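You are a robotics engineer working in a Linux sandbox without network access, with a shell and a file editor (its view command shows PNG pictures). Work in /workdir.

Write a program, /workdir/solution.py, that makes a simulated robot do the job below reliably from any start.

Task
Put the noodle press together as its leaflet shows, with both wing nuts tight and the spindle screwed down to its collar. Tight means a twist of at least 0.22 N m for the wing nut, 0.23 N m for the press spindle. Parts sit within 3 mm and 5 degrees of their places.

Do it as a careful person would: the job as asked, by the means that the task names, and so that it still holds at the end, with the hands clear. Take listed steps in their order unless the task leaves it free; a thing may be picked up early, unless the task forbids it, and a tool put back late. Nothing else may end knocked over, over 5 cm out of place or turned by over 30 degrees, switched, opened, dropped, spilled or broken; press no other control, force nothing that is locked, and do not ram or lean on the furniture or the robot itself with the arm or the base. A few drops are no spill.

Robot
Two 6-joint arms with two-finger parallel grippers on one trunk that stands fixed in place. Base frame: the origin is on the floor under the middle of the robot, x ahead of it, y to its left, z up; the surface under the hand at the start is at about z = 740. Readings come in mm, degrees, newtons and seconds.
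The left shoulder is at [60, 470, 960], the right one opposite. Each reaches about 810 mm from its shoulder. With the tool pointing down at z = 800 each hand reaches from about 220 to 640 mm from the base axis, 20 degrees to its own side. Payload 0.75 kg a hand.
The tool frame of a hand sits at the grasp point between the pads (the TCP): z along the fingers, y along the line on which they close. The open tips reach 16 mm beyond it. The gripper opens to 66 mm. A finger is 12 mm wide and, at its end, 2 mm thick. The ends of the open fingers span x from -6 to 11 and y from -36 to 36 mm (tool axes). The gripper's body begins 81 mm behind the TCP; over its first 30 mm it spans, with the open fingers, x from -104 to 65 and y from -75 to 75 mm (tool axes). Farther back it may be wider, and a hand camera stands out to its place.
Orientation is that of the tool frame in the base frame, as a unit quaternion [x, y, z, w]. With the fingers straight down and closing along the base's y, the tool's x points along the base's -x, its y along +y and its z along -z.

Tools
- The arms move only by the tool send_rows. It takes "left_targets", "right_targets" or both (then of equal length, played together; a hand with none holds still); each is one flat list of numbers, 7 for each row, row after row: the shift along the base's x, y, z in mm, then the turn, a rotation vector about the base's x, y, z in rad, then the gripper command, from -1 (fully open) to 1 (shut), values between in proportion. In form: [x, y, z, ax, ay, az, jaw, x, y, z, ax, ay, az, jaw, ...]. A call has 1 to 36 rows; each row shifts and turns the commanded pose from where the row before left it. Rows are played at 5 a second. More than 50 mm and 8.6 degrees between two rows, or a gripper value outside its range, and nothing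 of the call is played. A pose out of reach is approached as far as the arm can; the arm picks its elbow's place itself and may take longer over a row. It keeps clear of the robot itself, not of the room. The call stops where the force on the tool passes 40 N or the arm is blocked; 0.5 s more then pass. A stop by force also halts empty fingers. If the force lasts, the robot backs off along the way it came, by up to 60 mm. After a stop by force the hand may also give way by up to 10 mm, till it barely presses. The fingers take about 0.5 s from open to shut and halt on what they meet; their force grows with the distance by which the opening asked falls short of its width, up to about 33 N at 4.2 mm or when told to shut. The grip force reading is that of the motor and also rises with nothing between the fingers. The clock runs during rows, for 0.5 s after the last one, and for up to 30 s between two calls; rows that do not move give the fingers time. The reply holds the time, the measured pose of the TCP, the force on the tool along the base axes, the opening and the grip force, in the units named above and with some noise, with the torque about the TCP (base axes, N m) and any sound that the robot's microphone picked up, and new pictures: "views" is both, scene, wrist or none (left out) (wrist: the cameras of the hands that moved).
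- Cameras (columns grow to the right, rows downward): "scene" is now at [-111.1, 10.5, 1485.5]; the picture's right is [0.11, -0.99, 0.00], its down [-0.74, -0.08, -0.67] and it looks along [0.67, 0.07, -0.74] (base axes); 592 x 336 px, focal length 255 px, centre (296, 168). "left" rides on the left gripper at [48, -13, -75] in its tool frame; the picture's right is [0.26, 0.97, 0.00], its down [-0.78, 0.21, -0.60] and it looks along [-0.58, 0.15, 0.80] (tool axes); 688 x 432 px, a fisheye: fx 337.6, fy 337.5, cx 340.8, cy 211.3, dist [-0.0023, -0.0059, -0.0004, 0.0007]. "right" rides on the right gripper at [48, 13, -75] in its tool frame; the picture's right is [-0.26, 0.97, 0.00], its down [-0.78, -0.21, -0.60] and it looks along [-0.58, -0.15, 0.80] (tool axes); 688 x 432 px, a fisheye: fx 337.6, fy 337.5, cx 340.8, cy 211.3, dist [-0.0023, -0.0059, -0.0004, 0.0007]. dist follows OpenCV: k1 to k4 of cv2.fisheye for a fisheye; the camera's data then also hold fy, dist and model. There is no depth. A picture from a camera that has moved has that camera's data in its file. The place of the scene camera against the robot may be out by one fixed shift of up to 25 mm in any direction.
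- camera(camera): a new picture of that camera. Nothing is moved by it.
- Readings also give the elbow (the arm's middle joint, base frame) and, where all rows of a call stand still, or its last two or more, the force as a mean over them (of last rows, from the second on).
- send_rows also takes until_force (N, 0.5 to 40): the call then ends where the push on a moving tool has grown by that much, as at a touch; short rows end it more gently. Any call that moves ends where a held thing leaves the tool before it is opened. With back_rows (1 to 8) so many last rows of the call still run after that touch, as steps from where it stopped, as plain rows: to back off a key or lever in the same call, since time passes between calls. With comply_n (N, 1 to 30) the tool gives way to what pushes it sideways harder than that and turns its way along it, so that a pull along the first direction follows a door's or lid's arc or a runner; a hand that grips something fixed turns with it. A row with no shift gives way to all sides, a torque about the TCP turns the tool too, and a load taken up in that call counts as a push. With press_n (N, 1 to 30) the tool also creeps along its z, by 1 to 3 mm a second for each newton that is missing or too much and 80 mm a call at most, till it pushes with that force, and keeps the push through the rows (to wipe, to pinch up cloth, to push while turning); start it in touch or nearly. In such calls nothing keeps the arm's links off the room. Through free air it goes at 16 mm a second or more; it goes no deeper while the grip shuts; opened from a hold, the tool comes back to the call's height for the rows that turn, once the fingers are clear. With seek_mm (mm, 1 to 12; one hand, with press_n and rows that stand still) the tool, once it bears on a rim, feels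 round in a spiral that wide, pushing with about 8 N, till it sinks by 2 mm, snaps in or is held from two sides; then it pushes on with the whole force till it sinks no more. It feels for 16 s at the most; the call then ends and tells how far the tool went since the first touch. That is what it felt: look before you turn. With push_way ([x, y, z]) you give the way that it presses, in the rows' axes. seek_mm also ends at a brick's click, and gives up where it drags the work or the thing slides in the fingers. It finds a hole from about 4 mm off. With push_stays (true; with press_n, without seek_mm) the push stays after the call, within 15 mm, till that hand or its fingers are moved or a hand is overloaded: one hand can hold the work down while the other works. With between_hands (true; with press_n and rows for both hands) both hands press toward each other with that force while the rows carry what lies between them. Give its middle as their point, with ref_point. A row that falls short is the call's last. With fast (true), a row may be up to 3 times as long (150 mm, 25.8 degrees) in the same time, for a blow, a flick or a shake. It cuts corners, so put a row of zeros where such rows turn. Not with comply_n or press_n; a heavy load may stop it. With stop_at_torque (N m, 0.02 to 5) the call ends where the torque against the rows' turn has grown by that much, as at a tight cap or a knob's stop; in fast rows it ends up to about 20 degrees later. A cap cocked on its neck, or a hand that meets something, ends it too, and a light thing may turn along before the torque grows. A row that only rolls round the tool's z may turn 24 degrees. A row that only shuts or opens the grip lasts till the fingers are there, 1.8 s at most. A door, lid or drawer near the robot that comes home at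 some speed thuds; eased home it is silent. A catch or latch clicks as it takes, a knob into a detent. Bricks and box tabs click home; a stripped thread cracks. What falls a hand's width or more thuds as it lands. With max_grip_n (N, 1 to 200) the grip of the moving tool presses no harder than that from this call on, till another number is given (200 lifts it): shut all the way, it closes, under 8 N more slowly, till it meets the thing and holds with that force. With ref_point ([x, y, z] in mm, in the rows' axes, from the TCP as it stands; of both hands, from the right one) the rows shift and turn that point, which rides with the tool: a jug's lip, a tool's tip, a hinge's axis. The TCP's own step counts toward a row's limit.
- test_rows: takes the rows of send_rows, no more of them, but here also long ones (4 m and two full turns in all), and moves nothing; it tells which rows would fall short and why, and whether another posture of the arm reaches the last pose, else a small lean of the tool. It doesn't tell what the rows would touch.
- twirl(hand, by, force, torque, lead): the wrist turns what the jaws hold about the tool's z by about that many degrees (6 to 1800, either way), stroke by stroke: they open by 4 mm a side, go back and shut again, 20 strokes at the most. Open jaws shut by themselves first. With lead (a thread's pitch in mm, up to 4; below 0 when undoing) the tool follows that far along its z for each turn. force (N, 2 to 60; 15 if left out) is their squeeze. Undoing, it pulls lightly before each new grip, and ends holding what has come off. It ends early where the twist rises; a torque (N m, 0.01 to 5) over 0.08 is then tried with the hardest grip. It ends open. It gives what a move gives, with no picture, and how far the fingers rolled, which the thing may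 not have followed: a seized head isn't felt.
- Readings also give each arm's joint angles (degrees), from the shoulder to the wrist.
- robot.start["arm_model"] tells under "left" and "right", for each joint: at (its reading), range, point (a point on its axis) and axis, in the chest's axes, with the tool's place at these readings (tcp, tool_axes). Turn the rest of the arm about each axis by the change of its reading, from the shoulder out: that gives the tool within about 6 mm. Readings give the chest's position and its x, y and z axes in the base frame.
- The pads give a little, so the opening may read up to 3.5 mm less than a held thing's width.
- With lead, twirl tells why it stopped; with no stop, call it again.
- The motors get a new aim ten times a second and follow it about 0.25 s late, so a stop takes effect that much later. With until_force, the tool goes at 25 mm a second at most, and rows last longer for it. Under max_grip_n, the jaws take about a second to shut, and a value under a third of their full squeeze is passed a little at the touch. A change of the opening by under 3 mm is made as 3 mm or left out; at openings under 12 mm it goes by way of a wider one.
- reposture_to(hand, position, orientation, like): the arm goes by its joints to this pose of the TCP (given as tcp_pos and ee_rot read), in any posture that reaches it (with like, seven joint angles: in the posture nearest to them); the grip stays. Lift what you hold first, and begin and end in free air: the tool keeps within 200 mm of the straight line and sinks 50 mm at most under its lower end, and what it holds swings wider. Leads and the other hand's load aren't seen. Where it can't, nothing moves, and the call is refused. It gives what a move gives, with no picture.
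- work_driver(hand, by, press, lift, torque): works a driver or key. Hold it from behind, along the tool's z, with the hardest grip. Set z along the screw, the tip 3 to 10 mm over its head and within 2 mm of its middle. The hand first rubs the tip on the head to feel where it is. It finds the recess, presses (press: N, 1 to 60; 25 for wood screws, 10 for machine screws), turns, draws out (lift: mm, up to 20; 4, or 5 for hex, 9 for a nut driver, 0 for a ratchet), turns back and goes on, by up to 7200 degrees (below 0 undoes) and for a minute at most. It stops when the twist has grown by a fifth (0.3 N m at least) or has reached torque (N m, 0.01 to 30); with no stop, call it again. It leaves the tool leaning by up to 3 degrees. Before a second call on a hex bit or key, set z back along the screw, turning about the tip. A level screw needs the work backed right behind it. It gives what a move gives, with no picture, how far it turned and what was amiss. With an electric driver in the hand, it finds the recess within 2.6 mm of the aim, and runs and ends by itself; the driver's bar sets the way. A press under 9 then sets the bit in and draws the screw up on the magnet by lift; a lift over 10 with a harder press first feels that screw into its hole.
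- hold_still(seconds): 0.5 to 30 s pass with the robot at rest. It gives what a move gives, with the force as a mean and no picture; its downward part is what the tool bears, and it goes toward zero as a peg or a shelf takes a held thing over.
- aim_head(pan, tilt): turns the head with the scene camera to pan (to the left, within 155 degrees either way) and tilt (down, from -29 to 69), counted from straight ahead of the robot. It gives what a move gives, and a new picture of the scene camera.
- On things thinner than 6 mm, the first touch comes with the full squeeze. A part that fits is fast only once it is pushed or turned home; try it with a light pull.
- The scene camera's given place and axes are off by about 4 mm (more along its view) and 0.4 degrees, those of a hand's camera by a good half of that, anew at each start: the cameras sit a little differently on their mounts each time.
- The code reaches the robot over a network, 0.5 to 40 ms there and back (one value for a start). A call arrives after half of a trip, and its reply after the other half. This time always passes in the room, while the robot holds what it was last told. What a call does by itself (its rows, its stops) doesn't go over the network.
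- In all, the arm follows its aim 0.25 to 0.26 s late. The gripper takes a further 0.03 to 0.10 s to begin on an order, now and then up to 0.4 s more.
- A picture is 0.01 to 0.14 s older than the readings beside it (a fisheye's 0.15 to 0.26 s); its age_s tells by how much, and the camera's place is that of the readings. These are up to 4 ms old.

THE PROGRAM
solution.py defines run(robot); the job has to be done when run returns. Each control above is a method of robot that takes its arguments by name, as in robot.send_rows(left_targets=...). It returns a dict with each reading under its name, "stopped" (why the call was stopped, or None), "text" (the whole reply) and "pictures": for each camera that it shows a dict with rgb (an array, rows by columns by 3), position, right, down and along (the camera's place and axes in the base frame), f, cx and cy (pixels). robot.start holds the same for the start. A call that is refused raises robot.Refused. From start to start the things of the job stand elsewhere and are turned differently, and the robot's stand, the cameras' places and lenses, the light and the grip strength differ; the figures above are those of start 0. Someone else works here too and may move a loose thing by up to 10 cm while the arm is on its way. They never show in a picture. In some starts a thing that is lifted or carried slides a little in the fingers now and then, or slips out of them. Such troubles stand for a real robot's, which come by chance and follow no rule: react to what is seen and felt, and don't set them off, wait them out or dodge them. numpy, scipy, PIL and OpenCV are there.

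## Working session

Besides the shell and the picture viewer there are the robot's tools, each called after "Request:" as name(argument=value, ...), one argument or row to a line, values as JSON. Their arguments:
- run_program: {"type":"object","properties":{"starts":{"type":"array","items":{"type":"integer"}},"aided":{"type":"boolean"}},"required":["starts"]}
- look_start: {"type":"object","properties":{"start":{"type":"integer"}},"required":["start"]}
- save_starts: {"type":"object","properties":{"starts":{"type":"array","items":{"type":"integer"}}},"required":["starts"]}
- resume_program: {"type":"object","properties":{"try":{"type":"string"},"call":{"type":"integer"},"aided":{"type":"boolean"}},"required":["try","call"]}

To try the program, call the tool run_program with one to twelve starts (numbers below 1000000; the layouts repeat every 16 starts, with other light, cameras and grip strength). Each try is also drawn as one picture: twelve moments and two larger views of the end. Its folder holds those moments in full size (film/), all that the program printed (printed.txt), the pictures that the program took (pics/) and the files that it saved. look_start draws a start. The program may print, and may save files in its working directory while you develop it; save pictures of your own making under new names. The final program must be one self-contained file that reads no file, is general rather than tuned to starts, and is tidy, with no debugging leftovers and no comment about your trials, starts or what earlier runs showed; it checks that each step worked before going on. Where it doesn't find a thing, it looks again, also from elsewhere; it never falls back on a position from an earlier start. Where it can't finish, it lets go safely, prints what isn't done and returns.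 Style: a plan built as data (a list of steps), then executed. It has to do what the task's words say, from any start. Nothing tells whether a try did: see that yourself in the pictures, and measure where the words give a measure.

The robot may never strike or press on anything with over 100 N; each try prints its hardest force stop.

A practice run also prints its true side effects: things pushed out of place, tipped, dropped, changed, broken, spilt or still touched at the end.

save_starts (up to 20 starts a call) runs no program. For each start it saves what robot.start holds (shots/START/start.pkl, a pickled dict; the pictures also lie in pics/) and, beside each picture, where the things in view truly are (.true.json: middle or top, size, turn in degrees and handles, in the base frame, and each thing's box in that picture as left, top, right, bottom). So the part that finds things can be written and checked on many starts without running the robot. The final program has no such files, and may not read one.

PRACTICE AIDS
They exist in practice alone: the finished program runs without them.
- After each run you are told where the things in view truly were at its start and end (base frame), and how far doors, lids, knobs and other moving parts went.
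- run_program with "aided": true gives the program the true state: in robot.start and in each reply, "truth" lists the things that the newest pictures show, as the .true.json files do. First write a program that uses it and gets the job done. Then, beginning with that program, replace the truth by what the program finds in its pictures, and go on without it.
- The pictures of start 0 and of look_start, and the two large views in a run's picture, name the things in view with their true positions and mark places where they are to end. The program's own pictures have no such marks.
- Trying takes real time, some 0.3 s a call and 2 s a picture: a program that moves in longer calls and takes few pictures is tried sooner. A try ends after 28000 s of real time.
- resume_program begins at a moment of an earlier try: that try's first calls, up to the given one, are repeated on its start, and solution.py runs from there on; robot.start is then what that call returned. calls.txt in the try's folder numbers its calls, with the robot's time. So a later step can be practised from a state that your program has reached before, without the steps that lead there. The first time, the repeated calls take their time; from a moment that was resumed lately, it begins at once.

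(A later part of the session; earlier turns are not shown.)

```bash
cd /workdir && cat src/g_room.py src/h_rig.py
```

```text
# ---------------------------------------------------------------- collisions
ROOMY = 15.0  # clearances are only told up to this


class Cloud:
    """Points on a moving thing, each with the margin that it should keep, sorted into small groups."""

    def __init__(self, points, margins):
        groups = [np.c_[points, np.broadcast_to(margins, len(points))]]
        while len(groups[0]) > 24:
            groups = [half for g in groups for half in np.array_split(g[np.argsort(g[:, np.ptp(g[:, :3], axis=0).argmax()])], 2)]
        self.groups = np.array([np.resize(g, (len(groups[0]), 4)) for g in groups])
        self.centres = self.groups[..., :3].mean(1)
        self.radii = (np.linalg.norm(self.groups[..., :3] - self.centres[:, None], axis=2) + self.groups[..., 3]).max(1)
        self.centre = self.centres.mean(0)
        self.radius = (np.linalg.norm(self.centres - self.centre, axis=1) + self.radii).max()

    def clearance(self, poses, bodies):
        """For each of many poses, the least room left between the points and the (shape, pose) bodies."""
        least = np.full(len(poses), ROOMY)
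        middles = poses[:, :3, :3] @ self.centre + poses[:, :3, 3]
        for shape, T in bodies:
            near = np.flatnonzero((shape.distance(apply(inv(T), middles)) < self.radius + ROOMY) & (least > -ROOMY))
            if not len(near):
                continue
            local = inv(T) @ poses[near]
            turn, shift = np.swapaxes(local[:, :3, :3], 1, 2), local[:, None, :3, 3]
            bound = shape.distance((self.centres @ turn + shift).reshape(-1, 3)).reshape(len(near), -1) - self.radii
            m, k = np.nonzero(bound < least[near, None])
            if len(m):
                points = self.groups[k, :, :3] @ turn[m] + shift[m]
                gaps = shape.distance(points.reshape(-1, 3)).reshape(len(m), -1) - self.groups[k, :, 3]
                np.minimum.at(least, near[m], gaps.min(1))
        return least


def finger_cloud(shape):
    fine, coarse = shape.surface(3.0), shape.surface(6.0)
    points = np.vstack([fine[fine[:, 2] > -12], coarse[coarse[:, 2] <= -12]])
    return Cloud(points, 1.0 + 0.05 * (16 - points[:, 2]))


FINGER_CLOUDS = {side: finger_cloud(shape) for side, shape in FINGERS.items()}
PALM_CLOUD = Cloud(PALM.surface(6.0), 2.0)
FOREARM_CLOUD = Cloud(np.linspace(0, FOREARM, 16)[:, None] * Z, 45.0)
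PART_CLOUDS = {kind: Cloud(shape.surface(7.0), 2.0) for kind, shape in KIT.items() if kind not in ("board", "base", "stand")}


def hand_bodies(tool, opening):
    return [(PALM, tool)] + [(FINGERS[side], tool @ pose(side * opening / 2 * Y)) for side in (1, -1)]


def hand_clearance(forearms, tools, opening, bodies):
    """The room that the fingers have, and the room that the rest of the arm has."""
    apart = np.zeros_like(tools)
    apart[:, :3, 3] = tools[:, :3, 1] * np.reshape(opening, (-1, 1)) / 2
    gaps = [FINGER_CLOUDS[side].clearance(tools + side * apart, bodies) for side in (1, -1)]
    return np.array([np.minimum(*gaps), np.minimum(PALM_CLOUD.clearance(tools, bodies), FOREARM_CLOUD.clearance(forearms, bodies))])


def strain(q):
    """How awkward postures are: 0 at ease, infinite where they mustn't be used."""
    degrees = np.degrees(q)
    block_inward = np.maximum(np.cos(q[..., 5]) * -1, 0)
    room = np.stack([(degrees[..., 2] - 29) / 20, (degrees[..., 4] - 14) / 20, (120 - 22 * block_inward - degrees[..., 4]) / 12,
                     (np.degrees(np.minimum(q - JOINT_LOW, JOINT_HIGH - q)) / [20, 6, 20, 20, 20, 20]).min(-1) - 0.15], -1)
    return np.where(room.min(-1) < 0, np.inf, np.sum(np.maximum(1 - room, 0) ** 2, -1))


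LEVERS = np.array([500, 500, 400, 150, 200, 80.0])  # about how many mm a joint moves the hand for each radian


def stretch(a, b, step=10.0):
    """Postures on the straight way from a to b in joint space."""
    return np.linspace(a, b, 2 + int(np.linalg.norm((b - a) * LEVERS) / step))


def find_way(start, goal, free):
    """Postures to pass on the way from start to goal, or None. free(postures) tells which are allowed."""
    if free(stretch(start, goal)).all():
        return [start, goal]
    random = np.random.default_rng(0)
    trees = [[(start, None)], [(goal, None)]]

    def grow(tree, target):
        k = np.argmin(np.linalg.norm((np.array([node[0] for node in tree]) - target) * LEVERS, axis=1))
        way = stretch(tree[k][0], target)
        ok = free(way)
        last = len(way) - 1 if ok.all() else np.argmin(ok) - 2
        if last > 0:
            tree.append((way[last], k))
        return tree[-1][0] if last > 0 else None, ok.all()

    def branch(tree):
        way, k = [], len(tree) - 1
        while k is not None:
            way.append(tree[k][0])
            k = tree[k][1]
        return way

    for turn in range(400):
        raised = np.radians([0, -12, 0, 0, 0, 0])
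        target = start + random.random() * (goal - start) + raised + random.normal(size=6) * (60 + turn) / LEVERS
        reached, _ = grow(trees[turn % 2], target)
        if reached is not None and grow(trees[1 - turn % 2], reached)[1]:
            way = branch(trees[0])[::-1] + branch(trees[1])[1:]
            short = [way[0]]
            while len(way) > 1:
                k = next(k for k in range(len(way) - 1, 0, -1) if k == 1 or free(stretch(way[0], way[k])).all())
                way = way[k:]
                short.append(way[0])
            return short
    return None


# -------------------------------------------------------- the robot, as a rig
FULL_OPENING = 66.0
STRAIGHT_DOWN = rot(Y, 180)


class Setback(Exception):
    """Something didn't go as planned; the step may be tried again."""


class Blocked(Setback):
    """There is no free way."""


class Arm:
    """An arm's readings, and what it was last told.

    aim is where the joints would be if nothing held the hand back. They sag under the arm's weight, and friction
    leaves each of them short by its play; side (-1 to 1) is where in the play it stands. bias is what else is amiss.
    """
    PLAY = np.radians([0.29, 0.08, 0.45, 0.18, 0.05, 0.40])
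    SWING = np.radians([0.7, 1.0, 0.8, 1.0, 0.8, 0.8])  # a turn that surely frees a joint
    STIFFNESS = np.array([43, 265, 227, 10, 37, 10.4])  # N m for each radian
    WEIGHT = np.array([0, 13.1, 7.3, 0, 0, 0])  # N at the wrist that the motors leave to each joint's stiffness

    def __init__(self, hand, reply):
        self.hand = hand
        self.q = self.aim = read_joints(hand, reply)
        self.side, self.bias = np.zeros(6), np.zeros(6)
        self.opening, self.width = FULL_OPENING, reply[hand + "_gripper_width"]
        self.held, self.held_width = None, 0.0
        self.lens = View(reply["pictures"][hand])
        self.lens.pose = inv(forward(hand, self.q)) @ self.lens.pose
        self.mounts = [self.lens.pose]  # readings of the camera's pose in the tool frame
        self.asked = self.command()
        if np.linalg.norm(rotvec(self.asked[:3, :3] @ STRAIGHT_DOWN)) < 0.02:  # the rest of the lean is sag, too
            self.asked[:3, :3] = STRAIGHT_DOWN

    def sees(self, points):
        """Which points (in the tool frame) the camera has in view, past the open fingers."""
        flat, eye = points.reshape(-1, 3), self.lens.pose[:3, 3]
        free = np.isinf(self.lens.cast([(*body, 2.0) for body in hand_bodies(np.eye(4), FULL_OPENING)[1:]], unit(flat - eye))[0])
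        return (free & self.lens.inside(self.lens.project(flat), 15)).reshape(points.shape[:-1])

    def command(self):
        """The pose to ask for, so that the joints come to rest at their aim."""
        tools = forward(self.hand, self.aim + 1e-4 * np.eye(7, 6))
        tip, wrist = (10 * (z[:6] - z[6]) for z in (tools[:, 2, 3], tools[:, 2, 3] - TOOL * tools[:, 2, 2]))
        torque = self.WEIGHT * wrist + 0.8 * (tip - wrist) + 0.5 * bool(self.held) * tip
        play = self.PLAY + np.radians([0, 1.5, 0, 0, 0, 0]) * np.abs(wrist)
        return forward(self.hand, self.aim + self.bias + torque / self.STIFFNESS + play * self.side)

    def rows(self, path):
        """Rows that take the joints along a path of postures."""
        rows = []
        for q in path:
            moves = np.abs(q - self.aim) * LEVERS > 0.12
            self.side, self.aim = np.where(moves, np.sign(q - self.aim), self.side), np.where(moves, q, self.aim)
            step = difference(self.command(), self.asked)
            parts = 1 + int(max(np.linalg.norm(step[:3]) / 49.5, np.degrees(np.linalg.norm(step[3:])) / 8.55))
            step = np.r_[np.round(step[:3] / parts, 1), np.round(step[3:] / parts, 4)]  # no finer than the robot counts
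            self.asked = pose(self.asked[:3, 3] + parts * step[:3], Rotation.from_rotvec(parts * step[3:]).as_matrix() @ self.asked[:3, :3])
            rows += [[*step, 1 - 2 * self.opening / FULL_OPENING]] * parts
        return rows

    def learn(self):
        """Puts what the joints fell short by, in free air, down to bias."""
        self.bias, self.aim = self.bias + self.aim - self.q, self.q

    def relax(self):
        """From the next row on, the arm stays where it is and pushes nowhere."""
        self.aim, self.side = self.q, np.zeros(6)


def eased(length, step):
    """Shares of a way that start and end slowly and are at most one step apart."""
    n = int(np.ceil(length / step)) + 2 * (length > 0.5 * step) + (length == 0)
    speeds = np.minimum(np.minimum(np.arange(1, n + 1), np.arange(n, 0, -1) ** 1.5), 3)
    return np.cumsum(speeds) / speeds.sum()


def between(A, B, shares):
    """Poses on the straight way from A to B."""
    d = difference(B, A)
    return np.array([pose(A[:3, 3] + s * d[:3], Rotation.from_rotvec(s * d[3:]).as_matrix() @ A[:3, :3]) for s in shares])


class Rig:
    """Moves the arms, takes pictures, and keeps what is believed about the robot and the things around it."""

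    def __init__(self, robot):
        self.robot, self.reply = robot, robot.start
        self.arms = {hand: Arm(hand, robot.start) for hand in HANDS}
        self.belief = Belief()
        self.keep_out = []  # (shape, pose) of spaces that the arms stay out of

    def call(self, name, **arguments):
        self.reply = getattr(self.robot, name)(**arguments)
        for hand, arm in self.arms.items():
            q, arm.width = read_joints(hand, self.reply), self.reply[hand + "_gripper_width"]
            if np.abs(q - arm.q).max() > 1e-3:
                self.belief.moved(hand, np.linalg.norm(q - arm.q))
            arm.q = q
        return self.reply

    # Where things are.
    def tool(self, hand, x=None):
        return self.belief.tool(hand, self.arms[hand].q, x)

    def where(self, name, x=None):
        carrier = self.belief.carrier(name)
        frame = np.eye(4) if carrier is None else self.tool(carrier, x) if carrier in HANDS else self.where(carrier, x)
        return frame @ self.belief.local(name, x)

    def grip(self, hand):
        """The held part's pose in the tool frame."""
        return self.belief.local(self.arms[hand].held)

    def bodies(self, but=()):
        return [(shape_of(name), self.where(name)) for name in self.belief.anchors if name not in but]

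    def arm_bodies(self, hand):
        arm = self.arms[hand]
        forearm, tool = self.belief.links(hand, arm.q)
        upper = pose(shoulder(hand), align(Z, forearm[:3, 3] - shoulder(hand)))
        return hand_bodies(tool, arm.width) + [(LINK, forearm), (LINK, upper)]

    def clearance(self, hand, opening=None, bodies=None):
        """A function that tells the room which an arm, with what it holds, has in each of some postures."""
        arm = self.arms[hand]
        bodies = bodies or self.keep_out + self.bodies([arm.held]) + self.arm_bodies(other(hand))

        def room(q):
            forearms, tools = self.belief.links(hand, q)
            least = hand_clearance(forearms, tools, opening or (arm.width if arm.held else max(arm.opening, 1)), bodies).min(0)
            if arm.held:
                least = np.minimum(least, PART_CLOUDS[kind_of(arm.held)].clearance(tools @ self.grip(hand), bodies))
            return least

        return room

    # Moving.
    def send(self, hand, rows, **options):
        """True if the rows were played to their end."""
        arm = self.arms[hand]
        for part in np.array_split(rows, (len(rows) + 35) // 36):
            reply = self.call("send_rows", **{hand + "_targets": part.ravel().tolist()}, **options)
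            if reply["stopped"] or "out of reach" in reply["text"] or "press_n" in options:
                arm.relax()
                arm.asked = arm.command()
                return False
        return True

    def play(self, hand, path, still=1, touching=False, **options):
        """Sends an arm along a path. True if it wasn't stopped. With touching, a lag is put down to contact."""
        arm = self.arms[hand]
        done = self.send(hand, arm.rows([*path] + [path[-1] if len(path) else arm.aim] * still), **options)
        if done and not touching and len(path):
            arm.learn()
        return done

    def travel(self, hand, goal, speed=40.0):
        """Takes an arm to a posture, round all that is in the way."""
        arm = self.arms[hand]
        ends, room = np.array([arm.aim, goal]), self.clearance(hand)
        room_at_ends = room(ends) - 0.5

        def free(q):
            away = np.linalg.norm((q[:, None] - ends) * LEVERS, axis=2)
            needed = np.minimum((room_at_ends + 0.1 * away).min(1), ROOMY - 1)
            return (room(q) > needed) & (np.isfinite(strain(q)) | (away.min(1) < 60))

        way = find_way(arm.aim, goal, free)
        if way is None:
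            raise Blocked("no free way for the %s arm" % hand)
        path = []
        for a, b in zip(way, way[1:]):
            tools = forward(hand, np.linspace(a, b, 11))
            steps = np.array([difference(B, A) for A, B in zip(tools, tools[1:])])
            length = 10 * max(np.linalg.norm(steps[:, :3], axis=1).max(), 380 * np.linalg.norm(steps[:, 3:], axis=1).max())
            path += [a + s * (b - a) for s in eased(length, speed)]
        if not self.play(hand, path):
            raise Setback("the %s arm was stopped on its way" % hand)

    def line(self, hand, goal, speed=15.0):
        """The path that takes the tool straight to a pose."""
        start = self.belief.tool(hand, self.arms[hand].aim)
        d = difference(goal, start)
        length = max(np.linalg.norm(d[:3]), 200 * np.linalg.norm(d[3:]))
        return self.belief.joints(hand, between(start, goal, eased(length, speed)))

    def glide(self, hand, goal, speed=15.0, **options):
        return self.play(hand, self.line(hand, goal, speed), **options)

    def settle(self, hand, goal, within=1.2, tries=5, back=Z):
        """Brings the tool to a pose in free air. Each try comes in the same way, so that friction errs alike."""
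        arm, q = self.arms[hand], self.belief.joints(hand, goal)
        away = self.belief.joints(hand, shifted(goal, 12 * back)) - q
        away = np.where(away < 0, -1, 1) * np.maximum(np.abs(away), arm.SWING)
        for _ in range(tries):
            d = difference(goal, self.tool(hand))
            height = d[:3] @ back
            if np.linalg.norm(d[:3] - height * back) < within and abs(height) < 2 * within and np.linalg.norm(d[3:]) < within / 80:
                return True
            self.play(hand, [(arm.aim + q + away) / 2] + [q + share * away for share in (1, 1, 0.75, 0.5, 0.3, 0.15, 0.05, 0)])
        return False

    def stir(self, hand, down, sideways, rounds=2):
        """Pushes a part that is on its way in down with a light force, and to all sides in turn (N)."""
        arm = self.arms[hand]
        give = jacobian(hand, arm.q)[:3] / 1000 / arm.STIFFNESS
        angles = np.arange(12 * rounds) * np.pi / 6
        forces = [(sideways * np.cos(a), sideways * np.sin(a), -down) for a in angles] + [(0, 0, -down)]
        self.play(hand, arm.q + np.array(forces) @ give, touching=True)

    def fingers(self, hand, opening, **options):
        arm = self.arms[hand]
        arm.relax()
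        rows = arm.rows([arm.aim])
        arm.opening = float(np.clip(opening, 0, FULL_OPENING))
        self.send(hand, rows + arm.rows([arm.aim] * 2), **options)

    # Looking.
    def picture(self, camera, reply=None):
        """A view whose camera(x) gives its camera's pose for a state x of the belief."""
        if reply is None and camera == "scene":
            reply = self.robot.camera(camera=camera)
        elif reply is None:
            self.play(camera, [], views="wrist")
            reply = self.reply
        view, belief = View(reply["pictures"][camera]), self.belief
        view.owner, view.found, view.tried = camera, {}, {}
        if camera == "scene":
            read = view.pose
            view.camera = lambda x: read @ twist(belief.part(camera, "mount", x))
        else:
            q, mounts = self.arms[camera].q, self.arms[camera].mounts
            mounts.append(inv(forward(camera, q)) @ view.pose)
            mount = mounts[0] @ twist(np.mean([untwist(inv(mounts[0]) @ T) for T in mounts], 0))
            view.camera = lambda x: belief.tool(camera, q, x) @ mount @ twist(belief.part(camera, "mount", x))
        return self.place(view)

    def place(self, view):
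        view.pose = view.camera(self.belief.x)
        view.blockers = [(shape, T, 2.5) for hand in HANDS for shape, T in self.arm_bodies(hand)
                         if hand != view.owner or shape in FINGERS.values()]
        return view

    def gauge(self, view):
        """Corrects the place of a hand's camera by the outline of its own, empty fingers."""
        hand = view.owner

        def measure(spread):
            fit = Fit([view], hand_bodies(self.tool(hand), self.arms[hand].width)[1:], self.tool(hand), spread).search()
            return fit if fit.share > 0.5 else None

        view.blockers = []
        fit = self.belief.observe(lambda x: inv(view.camera(x)) @ self.tool(hand, x), measure)
        self.place(view)
        return fit

    def see(self, view, name):
        """Corrects the belief by what a view shows of a thing. Gives the fit, or None if it didn't show."""
        shape = shape_of(name)

        def frame(x):
            return self.where(name, x) @ pose(shape.centre)

        def measure(spread):
            fit = Fit([view], [(shape, self.where(name))], frame(None), spread, self.bodies([name])).search()
            view.tried[name] = fit
            return fit if fit.support > (25 if name in ("base", "board") else 10) and fit.share > 0.27 and fit.z @ fit.z < 25 else None

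        view.found[name] = self.belief.observe(lambda x: inv(view.camera(x)) @ frame(x), measure)
        self.place(view)
        return view.found[name]

    def look(self, camera, *names):
        """Takes a picture, and corrects the belief by the base and by the named things in it."""
        view = self.picture(camera)
        for name in ("base", *names):
            self.see(view, name)
        return view


def other(hand):
    return HANDS[1 - HANDS.index(hand)]
```

```bash
cd /workdir && cat src/i_grasps.py src/j_layout.py src/j_search.py
```

```text
# -------------------------------------------------------------------- grasps
PAD = np.array([3.5, 0, 8.0])  # the middle of a finger's end, in the tool frame
GRASP = np.dtype([("tool", float, (4, 4)), ("cost", float), ("width", float), ("opening", float), ("fits", bool)])
STOP_OVER = 2.5  # the cost of setting a part down on the way


def spins(count):
    return np.array([pose(R=rot(Z, 360 * k / count)) for k in range(count)])


def pinches(points, width, opening, leans, closing=X, approach=-Z, fits=True):
    """Grasps in a part's frame: the pads at one of the (x, y, z, cost) points, the tool leaning about the closing line."""
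    leans = sorted({sign * lean for lean in leans for sign in (1, -1)})
    upright = np.c_[np.cross(closing, approach), closing, approach]
    return np.array([(pose(point[:3], rot(closing, lean) @ upright) @ pose(-PAD), point[3] + 0.3 * (lean / 60) ** 2, width, opening, fits)
                     for point in points for lean in leans], GRASP)


def lying(radius, middle):
    return pose(radius * Z, rot(X, 90)) @ pose(-middle * Z)


class Handling:
    """How a kind of part is held and fitted.

    turns: how often it is alike in a full turn; length: given if its two ends are alike; rests: how it can lie, besides upright;
    entry: how far over its seat it begins to go in; falls: the least and the most that it may be let go over its seat;
    span: how far its holes are from its middle; elevation: from how high its going in is best seen; slack: its play in its seat.
    """

    def __init__(self, kind, grasps, turns, entry, elevation, slack, falls=(0, 0), span=0, length=0, rests=()):
        grasps = np.concatenate(grasps)
        self.grasps = grasps[PALM_CLOUD.clearance(grasps["tool"], [(KIT[kind], np.eye(4))]) > 4]
        self.turns, self.entry, self.elevation, self.falls, self.span = turns, entry, elevation, falls, span
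        self.play = spread_of((slack, slack, 0.5), (0.3, 0.3, 0.3))
        self.likes = spins(turns)
        if length:
            self.likes = np.vstack([self.likes, self.likes @ about(length / 2 * Z, rot(X, 180))])
        self.rests = [np.eye(4), *rests]


def nut_grasps():
    """By the wings' tips; or, only to move it, by the hub's faces or from a corner of the hub to a corner of a wing."""
    return ([pinches([(0, y, 16, 0.2 * abs(y)) for y in (-3, 0, 3)], 40, 56, range(0, 151, 5))]
            + [pinches([(0, 4, 6, 0.5)], 12, 42, range(0, 56, 5), closing, -Y, False) for closing in (Z, -Z)]
            + [pinches([(-5.5 * side, 3, 10.9, 0.9 + abs(angle - 37) / 20)], 36.3, 54, range(0, 61, 5),
                       flip * rot(Y, side * angle) @ X, -Y, False) for side in (1, -1) for flip in (1, -1) for angle in (27, 37, 47)])


HANDLING = {kind: Handling(kind, **how) for kind, how in {
    "cradle": dict(grasps=[pinches([(x, 0, z, 0.1 * (z - 10)) for x in (-27.6, 27.6) for z in (10.5, 12.5)], 6.7, 26, range(0, 51, 5))],
                   turns=2, entry=135, elevation=10, slack=0.3, falls=(0, 100), span=70),
    "die": dict(grasps=[pinches([(0, 0, 19, 0)], 58, 66, range(0, 71, 5)),
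                        pinches([(x, 0, 21, 0.8) for x in (-27, 27)], 4, 20, range(0, 56, 5), fits=False)],
                turns=24, entry=8, elevation=22, slack=0.4),
    "barrel": dict(grasps=[pinches([(0, 0, 63, 0), (0, 0, 50, 0.1)], 48.8, 66, range(0, 91, 10))],
                   turns=24, entry=15.5, elevation=20, slack=1.0, length=75, rests=[lying(24.4, 37.5)]),
    "piston": dict(grasps=[pinches([(0, 0, 52, 0)], 41, 58, range(0, 91, 10))],
                   turns=24, entry=75, elevation=18, slack=0.6, falls=(36, 42), rests=[lying(20.5, 29)]),
    "sleeve": dict(grasps=[pinches([(0, 0, 76, 0), (0, 0, 60, 0.2)], 21.4, 38, range(0, 91, 10))],
                   turns=24, entry=121, elevation=10, slack=0.6, falls=(0, 30), length=90, rests=[lying(10.7, 45)]),
    "bar": dict(grasps=[pinches([(0, y, 12, (y / 50) ** 2) for y in range(-45, 46, 15)], 32, 50, range(0, 56, 5))],
                turns=2, entry=31, elevation=10, slack=0.3, span=70),
    "nut": dict(grasps=nut_grasps(), turns=2, entry=8, elevation=12, slack=0.3, falls=(0, 2), rests=[lying(9, 11)]),
    "spindle": dict(grasps=[pinches([(0, y, 73, abs(y) / 50) for y in (-15, 0, 15)], 16, 34, range(0, 56, 5))],
                    turns=2, entry=8, elevation=25, slack=0.3),
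}.items()}


def ease(rig, hand, parts, grasps, rises, bodies, slack=np.inf):
    """What it costs to hold parts at these poses by these grasps, at each of some rises and those before it.

    The result is rises x parts x grasps. The fingers are open by the slack, or as for taking the part.
    """
    tools = (parts[:, None] @ grasps["tool"]).reshape(-1, 4, 4)
    opening = np.tile(np.minimum(grasps["opening"], grasps["width"] + slack), len(parts))
    cost, room = np.where(tools[:, 2, 2] < -0.1, 0.0, np.inf), np.full((2, len(tools)), ROOMY)
    first, costs = None, []
    for rise in rises:
        q = rig.belief.joints(hand, pose(rise * Z) @ tools)
        first = q if first is None else first
        cost = np.maximum(cost, strain(q) + np.where(np.abs(q - first).max(1) < 1.2, 0, np.inf))
        ok = np.flatnonzero(np.isfinite(cost) & (room.min(0) > 0))
        if len(ok):
            room[:, ok] = np.minimum(room[:, ok], hand_clearance(*rig.belief.links(hand, q[ok]), opening[ok], bodies))
        costs.append(np.where(room.min(0) > 0, cost + 0.8 * np.exp(-np.maximum(room, 0) / [[2], [6]]).sum(0), np.inf))
    return np.reshape(costs, (len(rises), len(parts), len(grasps)))


class Carry:
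    """A way to move a part: with this hand, taking it as if it stood at start, by this grasp, to end.

    fall is how far over its seat it is let go, or None if end is only a stop-over; retreat is how far the hand then rises.
    """

    def __init__(self, cost, name, hand, start, grasp, end, fall=None):
        self.cost, self.name, self.hand, self.start, self.grasp, self.end, self.fall = cost, name, hand, start, grasp, end, fall
        self.retreat = 30 if fall is None else max(HANDLING[kind_of(name)].entry - fall, 25)


def lift_for(rig, name):
    """How far a part has to be lifted straight up to be free."""
    cloud, bodies = PART_CLOUDS[kind_of(name)], rig.bodies(but=[name])
    rises = np.arange(25, 170, 5.0)
    room = cloud.clearance(np.array([shifted(rig.where(name), rise * Z) for rise in rises]), bodies)
    return rises[np.argmax(room > 10)]


def plan_carry(rig, name, seat, spots):
    """The best way to bring a part to its seat or, failing that, to a spot from which it can be brought there."""
    how, bodies = HANDLING[kind_of(name)], rig.keep_out + rig.bodies(but=[name])
    grasps, starts, ends = how.grasps, rig.where(name) @ how.likes, seat @ spins(2 if kind_of(name) in ("cradle", "bar") else 24)
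    rises = np.linspace(max(lift_for(rig, name), 55), 0, 4)
    taking = {hand: ease(rig, hand, starts, grasps, rises, bodies)[-1] + grasps["cost"] for hand in HANDS}
    falls = np.unique(np.linspace(*how.falls, 1 + int(np.ceil(np.ptp(how.falls) / 10))))[::-1]
    rises = np.r_[np.arange(how.entry + 20, falls[0] + 5, -25), falls]
    putting = {hand: ease(rig, hand, ends, grasps, rises, bodies, 10)[-len(falls):] + (falls - falls[-1])[:, None, None] / 50
               + np.where(grasps["fits"], 0, np.inf) for hand in HANDS}
    plans = []
    for hand in HANDS:
        cost = taking[hand].min(0) + putting[hand]
        f, e, k = np.unravel_index(cost.argmin(), cost.shape)
        plans.append(Carry(cost[f, e, k], name, hand, starts[taking[hand][:, k].argmin()], grasps[k], ends[e], falls[f]))
    takes = {hand: cheapest(taking[hand].min(0)) for hand in HANDS}
    onward_costs = {hand: putting[hand].min((0, 1)) + grasps["cost"] for hand in HANDS}
    puts = {hand: cheapest(onward_costs[hand], 100) for hand in HANDS}
    for spot in spots:
        if min(plan.cost for plan in plans) < STOP_OVER + 1 or not any(map(len, takes.values())):
            break
        for rest in how.rests:
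            rests = pose(spot) @ spins(1 if how.turns > 2 and rest is how.rests[0] else 24) @ rest
            rests = rests[has_room(rig, name, rests)]
            if not len(rests):
                continue

            def there(hand, chosen):
                alike = (rests[:, None] @ how.likes).reshape(-1, 4, 4)
                return ease(rig, hand, alike, grasps[chosen], (50, 0), bodies)[-1].reshape(len(rests), len(how.likes), -1)

            onward = np.min([(there(hand, puts[hand]) + onward_costs[hand][puts[hand]]).min((1, 2), initial=np.inf) for hand in HANDS], 0)
            for hand in filter(lambda hand: len(takes[hand]), HANDS):
                cost = there(hand, takes[hand]) + taking[hand].min(0)[takes[hand]] + onward[:, None, None] + STOP_OVER
                r, s, k = np.unravel_index(cost.argmin(), cost.shape)
                best = takes[hand][k]
                plans.append(Carry(cost[r, s, k], name, hand, starts[taking[hand][:, best].argmin()], grasps[best], rests[r] @ how.likes[s]))
    return min(plans, key=lambda plan: plan.cost)


def cheapest(costs, most=24):
    order = np.argsort(costs)[:most]
    return order[np.isfinite(costs[order])]


def has_room(rig, name, poses):
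    """Whether a part at these poses lies wholly on the board, clear of all else."""
    corners = (inv(rig.where("board")) @ poses)[:, :2] @ np.c_[shape_of(name).corners, np.ones(len(shape_of(name).corners))].T
    on_board = np.all(np.abs(corners).max(2) < KIT["board"].corners.max(0)[:2] - 6, 1)
    return on_board & (PART_CLOUDS[kind_of(name)].clearance(poses, rig.keep_out[1:] + rig.bodies(but=(name, "board"))) > 8)


def free_spots(rig, name, count=4):
    """Places on the board for a stop-over, within easy reach of both hands and with room around them."""
    board = rig.where("board")
    grid = apply(board, [(x, y, 0) for x in range(-135, 136, 15) for y in range(-340, 341, 20)])
    grid = grid[np.any([has_room(rig, name, np.array([pose(p) @ spin for p in grid])) for spin in spins(4)[:2]], 0)]
    bodies = rig.keep_out[1:] + rig.bodies(but=(name, "board"))
    room = np.min([shape.distance(apply(inv(T), grid + lift * Z)) for shape, T in bodies for lift in (5, 15)], 0)
    far = np.max([np.linalg.norm(grid - shoulder(hand), axis=1) for hand in HANDS], 0)
    score = np.minimum(room, 70) - 0.3 * np.maximum(far - 580, 0)
    for _ in range(count if len(grid) else 0):
        spot = grid[score.argmax()]
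        score = score - 1000 * (np.linalg.norm(grid - spot, axis=1) < 80)
        yield spot


# ---------------------------------------------------------------- the bench
BOARD_TOP, TABLE_TOP = 752.0, 740.0
ROD = 70.0
SEATS = {  # where each part ends, from the middle of the base's underside
    "cradle": (0, 0, 75), "die": (0, 0, 81), "barrel": (0, 0, 91.5), "piston": (0, 0, 91.5),
    "sleeve left": (0, ROD, 89), "sleeve right": (0, -ROD, 89), "bar": (0, 0, 179),
    "nut left": (0, ROD, 202), "nut right": (0, -ROD, 202), "spindle": (0, 0, 187)}


def keep_out_zones(base):
    """The table, the robot's own deck and arm mounts, and what lies beyond the board's far and left edges."""
    leaflet, heap = Shape(), Shape()
    leaflet.hull(np.array([(x, y, z) for y in (-300, 340) for x, z in ((185, -12), (400, -12), (250, 260), (400, 260))]), WHITE)
    heap.drum(95, -12, 135, RED, (167, 530))
    zones = [(block((-300, -1200, 640), (1200, 1200, TABLE_TOP)), np.eye(4)), (block((-300, -620, 640), (180, 620, 840)), np.eye(4)),
             (leaflet, base), (heap, base)]
    return zones + [(block((-75, -75, -130), (75, 75, 50)), pose(shoulder(hand))) for hand in HANDS]


# ------------------------------------------------------------ finding things
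def yawed(turns, step, period=360):
    return [rot(Z, yaw) @ R for R in turns for yaw in np.arange(0, period, step)]


UPRIGHT, ON_SIDE, OVER = np.eye(3), rot(X, 90), rot(X, 180)
LIES = {  # the ways in which each kind of thing may lie
    "base": yawed([UPRIGHT], 10, 180), "stand": yawed([UPRIGHT], 10),
    "cradle": yawed([UPRIGHT], 10, 180), "bar": yawed([UPRIGHT, rot(Y, 90)], 10, 180), "die": [UPRIGHT, OVER],
    "barrel": [UPRIGHT] + yawed([ON_SIDE], 15, 180), "piston": [UPRIGHT] + yawed([ON_SIDE], 15, 180),
    "sleeve": [UPRIGHT] + yawed([ON_SIDE], 12, 180), "spindle": yawed([rot(Y, 95)], 15) + yawed([OVER], 15, 180),
    "nut": yawed([UPRIGHT], 20, 180) + yawed([ON_SIDE], 20)}


def resting(shape, R, point):
    """The pose of a shape, turned by R, whose middle is over a point and whose underside is level with it."""
    return pose(point - R @ shape.centre + Z * (R[2] @ shape.centre - (shape.corners @ R[2]).min()), R)


def merit(fit):
    return fit.support - 0.3 * fit.expected


def sightings(view, shape, turns, floor, others, count):
    """The likeliest poses of a shape in a view, with their blur in mm. floor(points) is the height of what it may lie on there."""
    eye, colour = view.pose[:3, 3], shape.solids[0][3]
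    scale = view.focal[0] / (1.2 * (eye[2] - BOARD_TOP))
    blur = min((2, 4, 8), key=lambda b: abs(np.log(20 * b / (shape.radius * scale))))
    tile = min(30 * blur, 72)
    pixels = np.stack(np.meshgrid(*(np.arange(tile / 2, size + tile / 4, tile) for size in view.size)), -1).reshape(-1, 2)
    steps = np.linspace(-tile / 2, tile / 2, 1 + int(tile / 1.4 / blur))
    grid = np.stack(np.meshgrid(steps, steps), -1).reshape(-1, 2)
    found = []
    for pixel in pixels:
        rays = view.rays(np.vstack([pixel, pixel + grid]))
        if rays[:, 2].max() > -0.25:
            continue
        places = eye + rays * (BOARD_TOP + shape.centre[2] / 2 - eye[2]) / rays[:, 2:]
        heights = floor(places[1:])
        usable = np.isfinite(heights) & view.inside(pixel + grid)
        if colour in (RED, YELLOW):
            usable &= sample(view.patches(colour, 3 * blur), (pixel + grid)[None])[0] > 0.1
        if not usable.any():
            continue
        middle = np.r_[places[1:][usable, :2].mean(0), heights[usable].max()]
        moves = np.c_[places[1:, :2], heights][usable] - middle
        for R in turns:
            T = resting(shape, R, middle)
            edges = Edges(view, [(shape, T)], others, 1.5 * blur)
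            if len(edges) > 8:
                shifts = np.tensordot(moves, edges.motion(pose(middle))[..., :3], (1, 2))
                score = (edges.coarse_scores(shifts, blur) - 0.2 * edges.weight.sum()) * blur
                found.append((score.max(), shifted(T, moves[score.argmax()])))
    chosen = []
    for _, T in sorted(found, key=lambda f: -f[0])[:20 * count]:
        near = [np.linalg.norm(apply(T, shape.centre) - apply(C, shape.centre)) < 0.5 * shape.radius for C in chosen]
        if sum(near) < 2 and len(chosen) < count:
            chosen.append(T)
    return [(T, blur / scale) for T in chosen]


def fit_near(views, shape, T, spread, others, tries=2):
    return Fit(views, [(shape, T)], pose(apply(T, shape.centre)), spread, others).search(tries)


def hunt(views, name, floor, others, count=4, askew=0.1):
    """Fits of a thing that lies somewhere in the views, best first. With askew = 1 it may be propped up on something."""
    shape, fits = shape_of(name), []
    for view in views:
        for T, blur in sightings(view, shape, LIES[kind_of(name)], floor, others, count):
            spread = spread_of((blur + 3 * askew, blur + 3 * askew, 6 * askew), np.array([0, 0, 4]) + askew * min(12, 400 / shape.radius))
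            fit = fit_near([view], shape, T, spread, others)
            if fit.share > 0.25 and all(body.distance(apply(inv(P) @ fit.pose, [shape.centre]))[0] > 0 for body, P in others):
                fits.append(fit_near(views, shape, fit.pose, spread, others))
    return sorted(fits, key=merit, reverse=True)
```

```bash
cd /workdir && cat src/k_steps.py src/l_wrench.py
```

```text
# ------------------------------------------------------- looking with a hand
def rest_posture(hand):
    return np.radians([-10 if hand == "left" else 10, -25, 115, 0, 80, 0])


def park(rig, hand):
    if np.linalg.norm((rig.arms[hand].q - rest_posture(hand)) * LEVERS) > 60:
        rig.travel(hand, rest_posture(hand))


def go(rig, hand, tool, onward=(), speed=40.0):
    """Takes a hand to a pose. First the other arm makes way, if it is near that pose or the onward ones."""
    postures = rig.belief.joints(hand, np.array([tool, *onward]))
    if rig.clearance(hand, bodies=rig.arm_bodies(other(hand)))(postures).min() < ROOMY:
        park(rig, other(hand))
    try:
        rig.travel(hand, postures[0], speed)
    except Blocked:
        park(rig, other(hand))
        rig.travel(hand, postures[0], speed)


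def vantage(rig, hand, point, elevation, distance, across=None, but=()):
    """A posture in which a hand's camera has a free view of a point, and of as much of the base as it can.

    If it can be, the view is across a given direction.
    """
    arm = rig.arms[hand]
    grid = np.meshgrid(np.arange(0, 360, 20), np.minimum(elevation + np.array([-10, 0, 12, 25]), 88),
                       distance * np.array([1, 1.25, 1.6, 2.1]), [18, 36, 54], np.arange(0, 360, 30))
    azimuth, up, far, aim, roll = (g.ravel() for g in grid)
    R = Rotation.from_euler("ZYZ", np.c_[azimuth, -90 - up, roll], degrees=True).as_matrix()
    eyes = point - far[:, None] * R[:, :, 2]
    tools = np.tile(np.eye(4), (len(R), 1, 1))
    tools[:, :3, :3] = R @ turns(1, np.radians(aim))
    tools[:, :3, 3] = eyes - tools[:, :3, :3] @ arm.mounts[0][:3, 3]
    q = rig.belief.joints(hand, tools)
    cost = strain(q) + 2 * np.log(far / distance) + ((up - elevation) / 25) ** 2 + np.linalg.norm((q - arm.q) * LEVERS, axis=1) / 1500
    if across is not None:
        cost += 2.5 * (unit(R[:, :2, 2]) @ unit(across[:2])) ** 2
    order = np.argsort(cost)[:min(1500, np.isfinite(cost).sum())]
    order = order[rig.clearance(hand, FULL_OPENING)(q[order]) > ROOMY - 1]
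    if not len(order):
        raise Setback("no place to look from")
    for shape, T in rig.arm_bodies(other(hand)) + rig.keep_out + rig.bodies(but=["base", "board", *but]):
        for offset in 8 * np.vstack([np.eye(3)[:2], -np.eye(3)[:2]]):
            depth = shape.cast(apply(inv(T), point + offset), unit(eyes[order] - point) @ T[:3, :3], 2.0)[0]
            cost[order] += 0.6 * (depth < far[order])
    marks = apply(rig.where("base"), [(x, y, 18) for x in (-60, 60) for y in (-105, 0, 105)] + [(0, y, z) for y in (-70, 70) for z in (70, 200)])
    marks = np.vstack([point + 15 * np.vstack([np.eye(3), -np.eye(3)]), marks])
    shown = arm.sees(np.einsum("nkj,nji->nki", marks - tools[order, None, :3, 3], tools[order, :3, :3]))
    cost[order] -= 0.3 * shown[:, :6].sum(1) + 0.12 * shown[:, 6:].sum(1)
    return q[order[cost[order].argmin()]]


def look_from(rig, hand, posture, *names):
    rig.arms[hand].opening = FULL_OPENING
    rig.travel(hand, posture)
    return rig.look(hand, *names)


# ---------------------------------------------------- taking and setting down
class Lost(Setback):
    """A part isn't where it was believed to be."""


def resting_spread(name, mm, degrees):
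    """How far off a part that rests on the bench may be."""
    return spread_of((mm, mm, 0.4), (0.4, 0.4, degrees))


def refind(rig, hand, name):
    if not rig.look(hand, "board", name).found[name]:
        raise Lost("the %s is not where it was" % name)


def headroom(name, part, tool):
    """How far a tool has to rise for its fingertips to be over the part."""
    return apply(part, shape_of(name).corners)[:, 2].max() - apply(tool, PAD)[2] + 15


def take(rig, plan):
    name, hand, arm = plan.name, plan.hand, rig.arms[plan.hand]
    held = inv(rig.where(name)) @ plan.start @ plan.grasp["tool"]

    def target(rise):
        return shifted(rig.where(name) @ held, rise * Z)

    above, lift = headroom(name, rig.where(name), target(0)), lift_for(rig, name)
    arm.opening = plan.grasp["opening"]
    go(rig, hand, target(above + 30), [target(0)])
    rig.belief.loosen(name, "pose", resting_spread(name, 3, 6))
    refind(rig, hand, name)
    rig.glide(hand, target(above + 2))
    refind(rig, hand, name)
    rig.settle(hand, target(above - 3), 1.5, 4)
    rig.glide(hand, target(1), 6.0, touching=True)
    if np.linalg.norm(rig.tool(hand)[:3, 3] - target(0)[:3, 3]) > 2:
        rig.glide(hand, target(8), 6.0)
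        rig.settle(hand, target(0.5), 1.0, 2)
    rig.fingers(hand, 0)
    if not -5 < arm.width - plan.grasp["width"] < 5 or arm.width < 1:
        rig.fingers(hand, plan.grasp["opening"])
        rig.glide(hand, target(above + 30))
        raise Lost("the fingers missed the " + name)
    grip = inv(rig.tool(hand)) @ rig.where(name) @ held @ inv(plan.grasp["tool"])
    off = untwist(pose(-PAD) @ grip @ plan.grasp["tool"] @ pose(PAD)) * [1, 0, 1, 0, 1, 0]
    arm.held, arm.held_width = name, arm.width
    rig.belief.put(name, hand, pose(PAD) @ twist(off) @ pose(-PAD) @ inv(plan.grasp["tool"]), spread_of((1.5, 0.4, 1.5), (2, 4, 2)), PAD)
    arm.relax()
    rig.glide(hand, shifted(rig.tool(hand), (lift + 5) * Z), 10.0)


def check_grip(rig, hand, *names):
    """Looks at the part in a hand, which may have slid in the fingers."""
    arm = rig.arms[hand]
    name = arm.held
    rig.belief.loosen(name, "pose", spread_of((1, 0.1, 1), (0.5, 2, 0.5)))
    view = rig.look(hand, name, *names)
    if arm.width > max(arm.held_width - 8, 1):
        if view.found[name]:
            return
        rig.belief.loosen(name, "pose", spread_of((6, 1, 6), (4, 14, 4)))
        if rig.see(view, name):
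            return
    raise Lost("the %s has slipped" % name)


def let_go(rig, plan, carrier, T, spread):
    """Opens the fingers and lifts them off the part, which is then believed to be at T on the carrier."""
    hand, arm = plan.hand, rig.arms[plan.hand]
    above = headroom(plan.name, rig.where(plan.name), rig.tool(hand))
    rig.fingers(hand, min(plan.grasp["width"] + 12, plan.grasp["opening"]))
    arm.held = None
    rig.belief.put(plan.name, carrier, T, spread)
    arm.relax()
    rig.glide(hand, shifted(rig.tool(hand), (max(above, plan.retreat) + 10) * Z), 10.0)


def set_down(rig, plan):
    """Puts the held part down at its stop-over."""
    name, hand = plan.name, plan.hand
    tool = plan.end @ plan.grasp["tool"]
    go(rig, hand, shifted(tool, 40 * Z), [tool], 30.0)
    check_grip(rig, hand, "board")
    level = plan.end @ inv(rig.grip(hand))
    if np.isfinite(strain(rig.belief.joints(hand, level))) and angle_between(level[:3, 2], tool[:3, 2]) < 10:
        tool = level
    tool = shifted(tool, (rig.where("board")[2, 3] - lowest(name, tool @ rig.grip(hand))) * Z)
    rig.glide(hand, shifted(tool, 8 * Z), 10.0)
    rig.glide(hand, shifted(tool, -3 * Z), 3.0, touching=True)
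    let_go(rig, plan, None, plan.end, resting_spread(name, 4, 8))


def lowest(name, T):
    return apply(T, shape_of(name).corners)[:, 2].min()


# -------------------------------------------------------------------- fitting
LEDGE = 194.0  # where the rods widen, under their threads
SUPPORTS = {"die": "cradle", "barrel": "die", "piston": "barrel", "spindle": "bar"}


class Fitting:
    """Brings a held part to its seat."""

    def __init__(self, rig, plan):
        self.rig, self.plan, self.name, self.hand = rig, plan, plan.name, plan.hand
        self.how = HANDLING[kind_of(plan.name)]
        self.support = SUPPORTS.get(kind_of(plan.name), "base")
        self.end = inv(rig.where("base")) @ plan.end
        self.onlooker = other(plan.hand)

    def seat(self, x=None):
        """The seat, centred on what bears the part."""
        base = self.rig.where("base", x)
        off = apply(inv(base) @ self.rig.where(self.support, x), shape_of(self.support).centre) * [1, 1, 0]
        return base @ shifted(self.end, off)

    def target(self, rise):
        return shifted(self.seat(), rise * Z) @ inv(self.rig.grip(self.hand))

    def offset(self, x=None):
        return inv(self.seat(x)) @ self.rig.where(self.name, x)

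    def rise(self):
        return self.offset()[2, 3]

    def seen(self):
        return [self.name] + [self.support] * (self.support != "base")

    def doubt(self):
        """How unsure it is how the part lies over its seat: in mm, and in which direction."""
        covariance = self.rig.belief.doubt(self.offset)
        sizes, axes = np.linalg.eigh(covariance[:2, :2] + np.diag([covariance[5, 5] * self.how.span ** 2, 0]))
        return np.sqrt(sizes[1]), self.rig.where(self.name)[:3, :2] @ axes[:, 1]

    def survey(self, least, most):
        """Has the other hand look at part and seat, each time across the direction that is least sure."""
        for count in range(most):
            size, direction = self.doubt()
            if count >= least and size < 0.5:
                break
            point = self.seat()[:3, 3] + (self.how.entry + 6) * Z
            posture = vantage(self.rig, self.onlooker, point, self.how.elevation, 130 + self.how.span / 2, direction, self.seen())
            look_from(self.rig, self.onlooker, posture, *self.seen())

    def line_up(self):
        for _ in range(3):
            self.rig.settle(self.hand, self.target(self.how.entry + 5), 0.8, 4)
            self.rig.look(self.onlooker, *self.seen())
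            off = self.offset()
            if np.hypot(*off[:2, 3]) + abs(rotvec(off)[2]) * self.how.span < 1.1:
                break

    def enter(self, feeling):
        """Tries to start the part into its seat, straight or by feeling round for it. True if it went in."""
        rig, hand = self.rig, self.hand
        if feeling:
            rig.send(hand, rig.arms[hand].rows([rig.arms[hand].aim] * 2), press_n=2, seek_mm=4, push_way=[0, 0, -1])
        else:
            rig.glide(hand, self.target(self.how.entry - 10), 3.0, touching=True)
        return self.rise() < self.how.entry - 4.5

    def lower(self):
        """Slides the part down to where it is let go: in short steps, so that a catch isn't forced but stirred free."""
        rig, hand, fall, catches = self.rig, self.hand, self.plan.fall, 0
        ledge = LEDGE - self.end[2, 3] if self.support == "base" else -np.inf
        enough = fall + (6 if fall else 2.5)
        while self.rise() > enough:
            near_ledge = -8 < self.rise() - ledge < 10
            rise = max(self.rise() - (6 if near_ledge else 18), fall - 3, ledge - 4 if self.rise() > ledge + 2 else -np.inf)
            rig.glide(hand, self.target(rise), 5.0, touching=True)
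            if self.rise() > max(rise + (2.5 if near_ledge or rise < 0 else 6), enough):
                catches += 1
                if catches > 8:
                    return False
                rig.stir(hand, 3, min(1 + catches, 4))
        return True

    def run(self):
        rig, hand, hover = self.rig, self.hand, self.how.entry + 18
        go(rig, hand, self.target(hover), [self.target(self.plan.fall)], 30.0)
        check_grip(rig, hand, *self.seen()[1:])
        for attempt in range(5):
            self.survey(1, 3)
            self.line_up()
            if self.enter(feeling=attempt % 2 == 1):
                break
            rig.glide(hand, self.target(hover), 8.0)
            self.jolted()
            check_grip(rig, hand, *self.seen()[1:])
        else:
            raise Setback("the %s won't go in" % self.name)
        self.lower()
        self.jolted()
        let_go(rig, self.plan, "base", inv(rig.where("base")) @ self.seat(), self.how.play)

    def jolted(self):
        """The press stands loose, so a push may have shifted it."""
        self.rig.belief.loosen("base", "pose", spread_of((0.7, 0.7, 0), (0, 0, 0.3)))


# ------------------------------------------------------------------- screwing
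class Wrench:
    """Screws a wing nut or the spindle down: the two fingers are the pins of a wrench, which the tool's roll turns."""
    # grip: the height on the part at which the pins bear; depth: how far their tips reach past it; pins: their opening;
    # clear, lift: the opening and the rise that free them for the way back; arm: the part's axis that they push on
    KINDS = {"nut": dict(grip=16, depth=6, pins=28, clear=58, lift=0, arm=0),
             "spindle": dict(grip=73, depth=13, pins=44, clear=44, lift=36, arm=1)}
    END, BACK = np.radians(125), np.radians(250)

    def __init__(self, rig, name):
        self.rig, self.name = rig, name
        self.__dict__.update(self.KINDS[kind_of(name)])
        _, self.hand, self.lean = min(self.stances(), key=lambda stance: stance[0])

    def point(self):
        return apply(self.rig.where(self.name), self.grip * Z)

    def posture(self, roll, rise=0.0, hand=None, lean=None):
        tool = pose(self.point() + rise * Z, self.lean if lean is None else lean) @ pose((self.depth - 16.3) * Z)
        return np.r_[self.rig.belief.joints(hand or self.hand, tool)[:5], roll]

    def stances(self):
        """(cost, hand, the tool's lean) for all ways to stand over the part."""
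        rig = self.rig
        bodies = rig.keep_out + rig.bodies([self.name])
        for hand in HANDS:
            out = unit((self.point() - shoulder(hand)) * [1, 1, 0])
            for tilt in range(0, 40, 2):
                lean = rot(np.cross(out, Z), tilt) @ np.c_[-out, np.cross(Z, out), -Z]
                q = np.array([self.posture(roll, rise, hand, lean) for rise in (0, self.lift + 15) for roll in np.linspace(-self.END, self.END, 11)])
                room = hand_clearance(*rig.belief.links(hand, q), self.clear, bodies).min()
                yield strain(q).max() + (tilt / 15) ** 2 + np.exp(-room / 3), hand, lean

    def roll(self, to, step, **options):
        arm = self.rig.arms[self.hand]
        rolls = np.linspace(arm.aim[5], to, 2 + int(abs(to - arm.aim[5]) / np.radians(step)))[1:]
        return self.rig.play(self.hand, [np.r_[arm.aim[:5], roll] for roll in rolls], touching=True, **options)

    def across(self):
        """The roll at which the fingers stand on either side of the part's wings."""
        q = np.array([self.posture(roll) for roll in np.radians(np.arange(-165, 15, 3))])
        return q[np.abs(self.rig.belief.tool(self.hand, q)[:, :3, 1] @ self.rig.where(self.name)[:3, self.arm]).argmin(), 5]

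    def tool(self, roll, rise=0.0):
        return self.rig.belief.tool(self.hand, self.posture(roll, rise))
```

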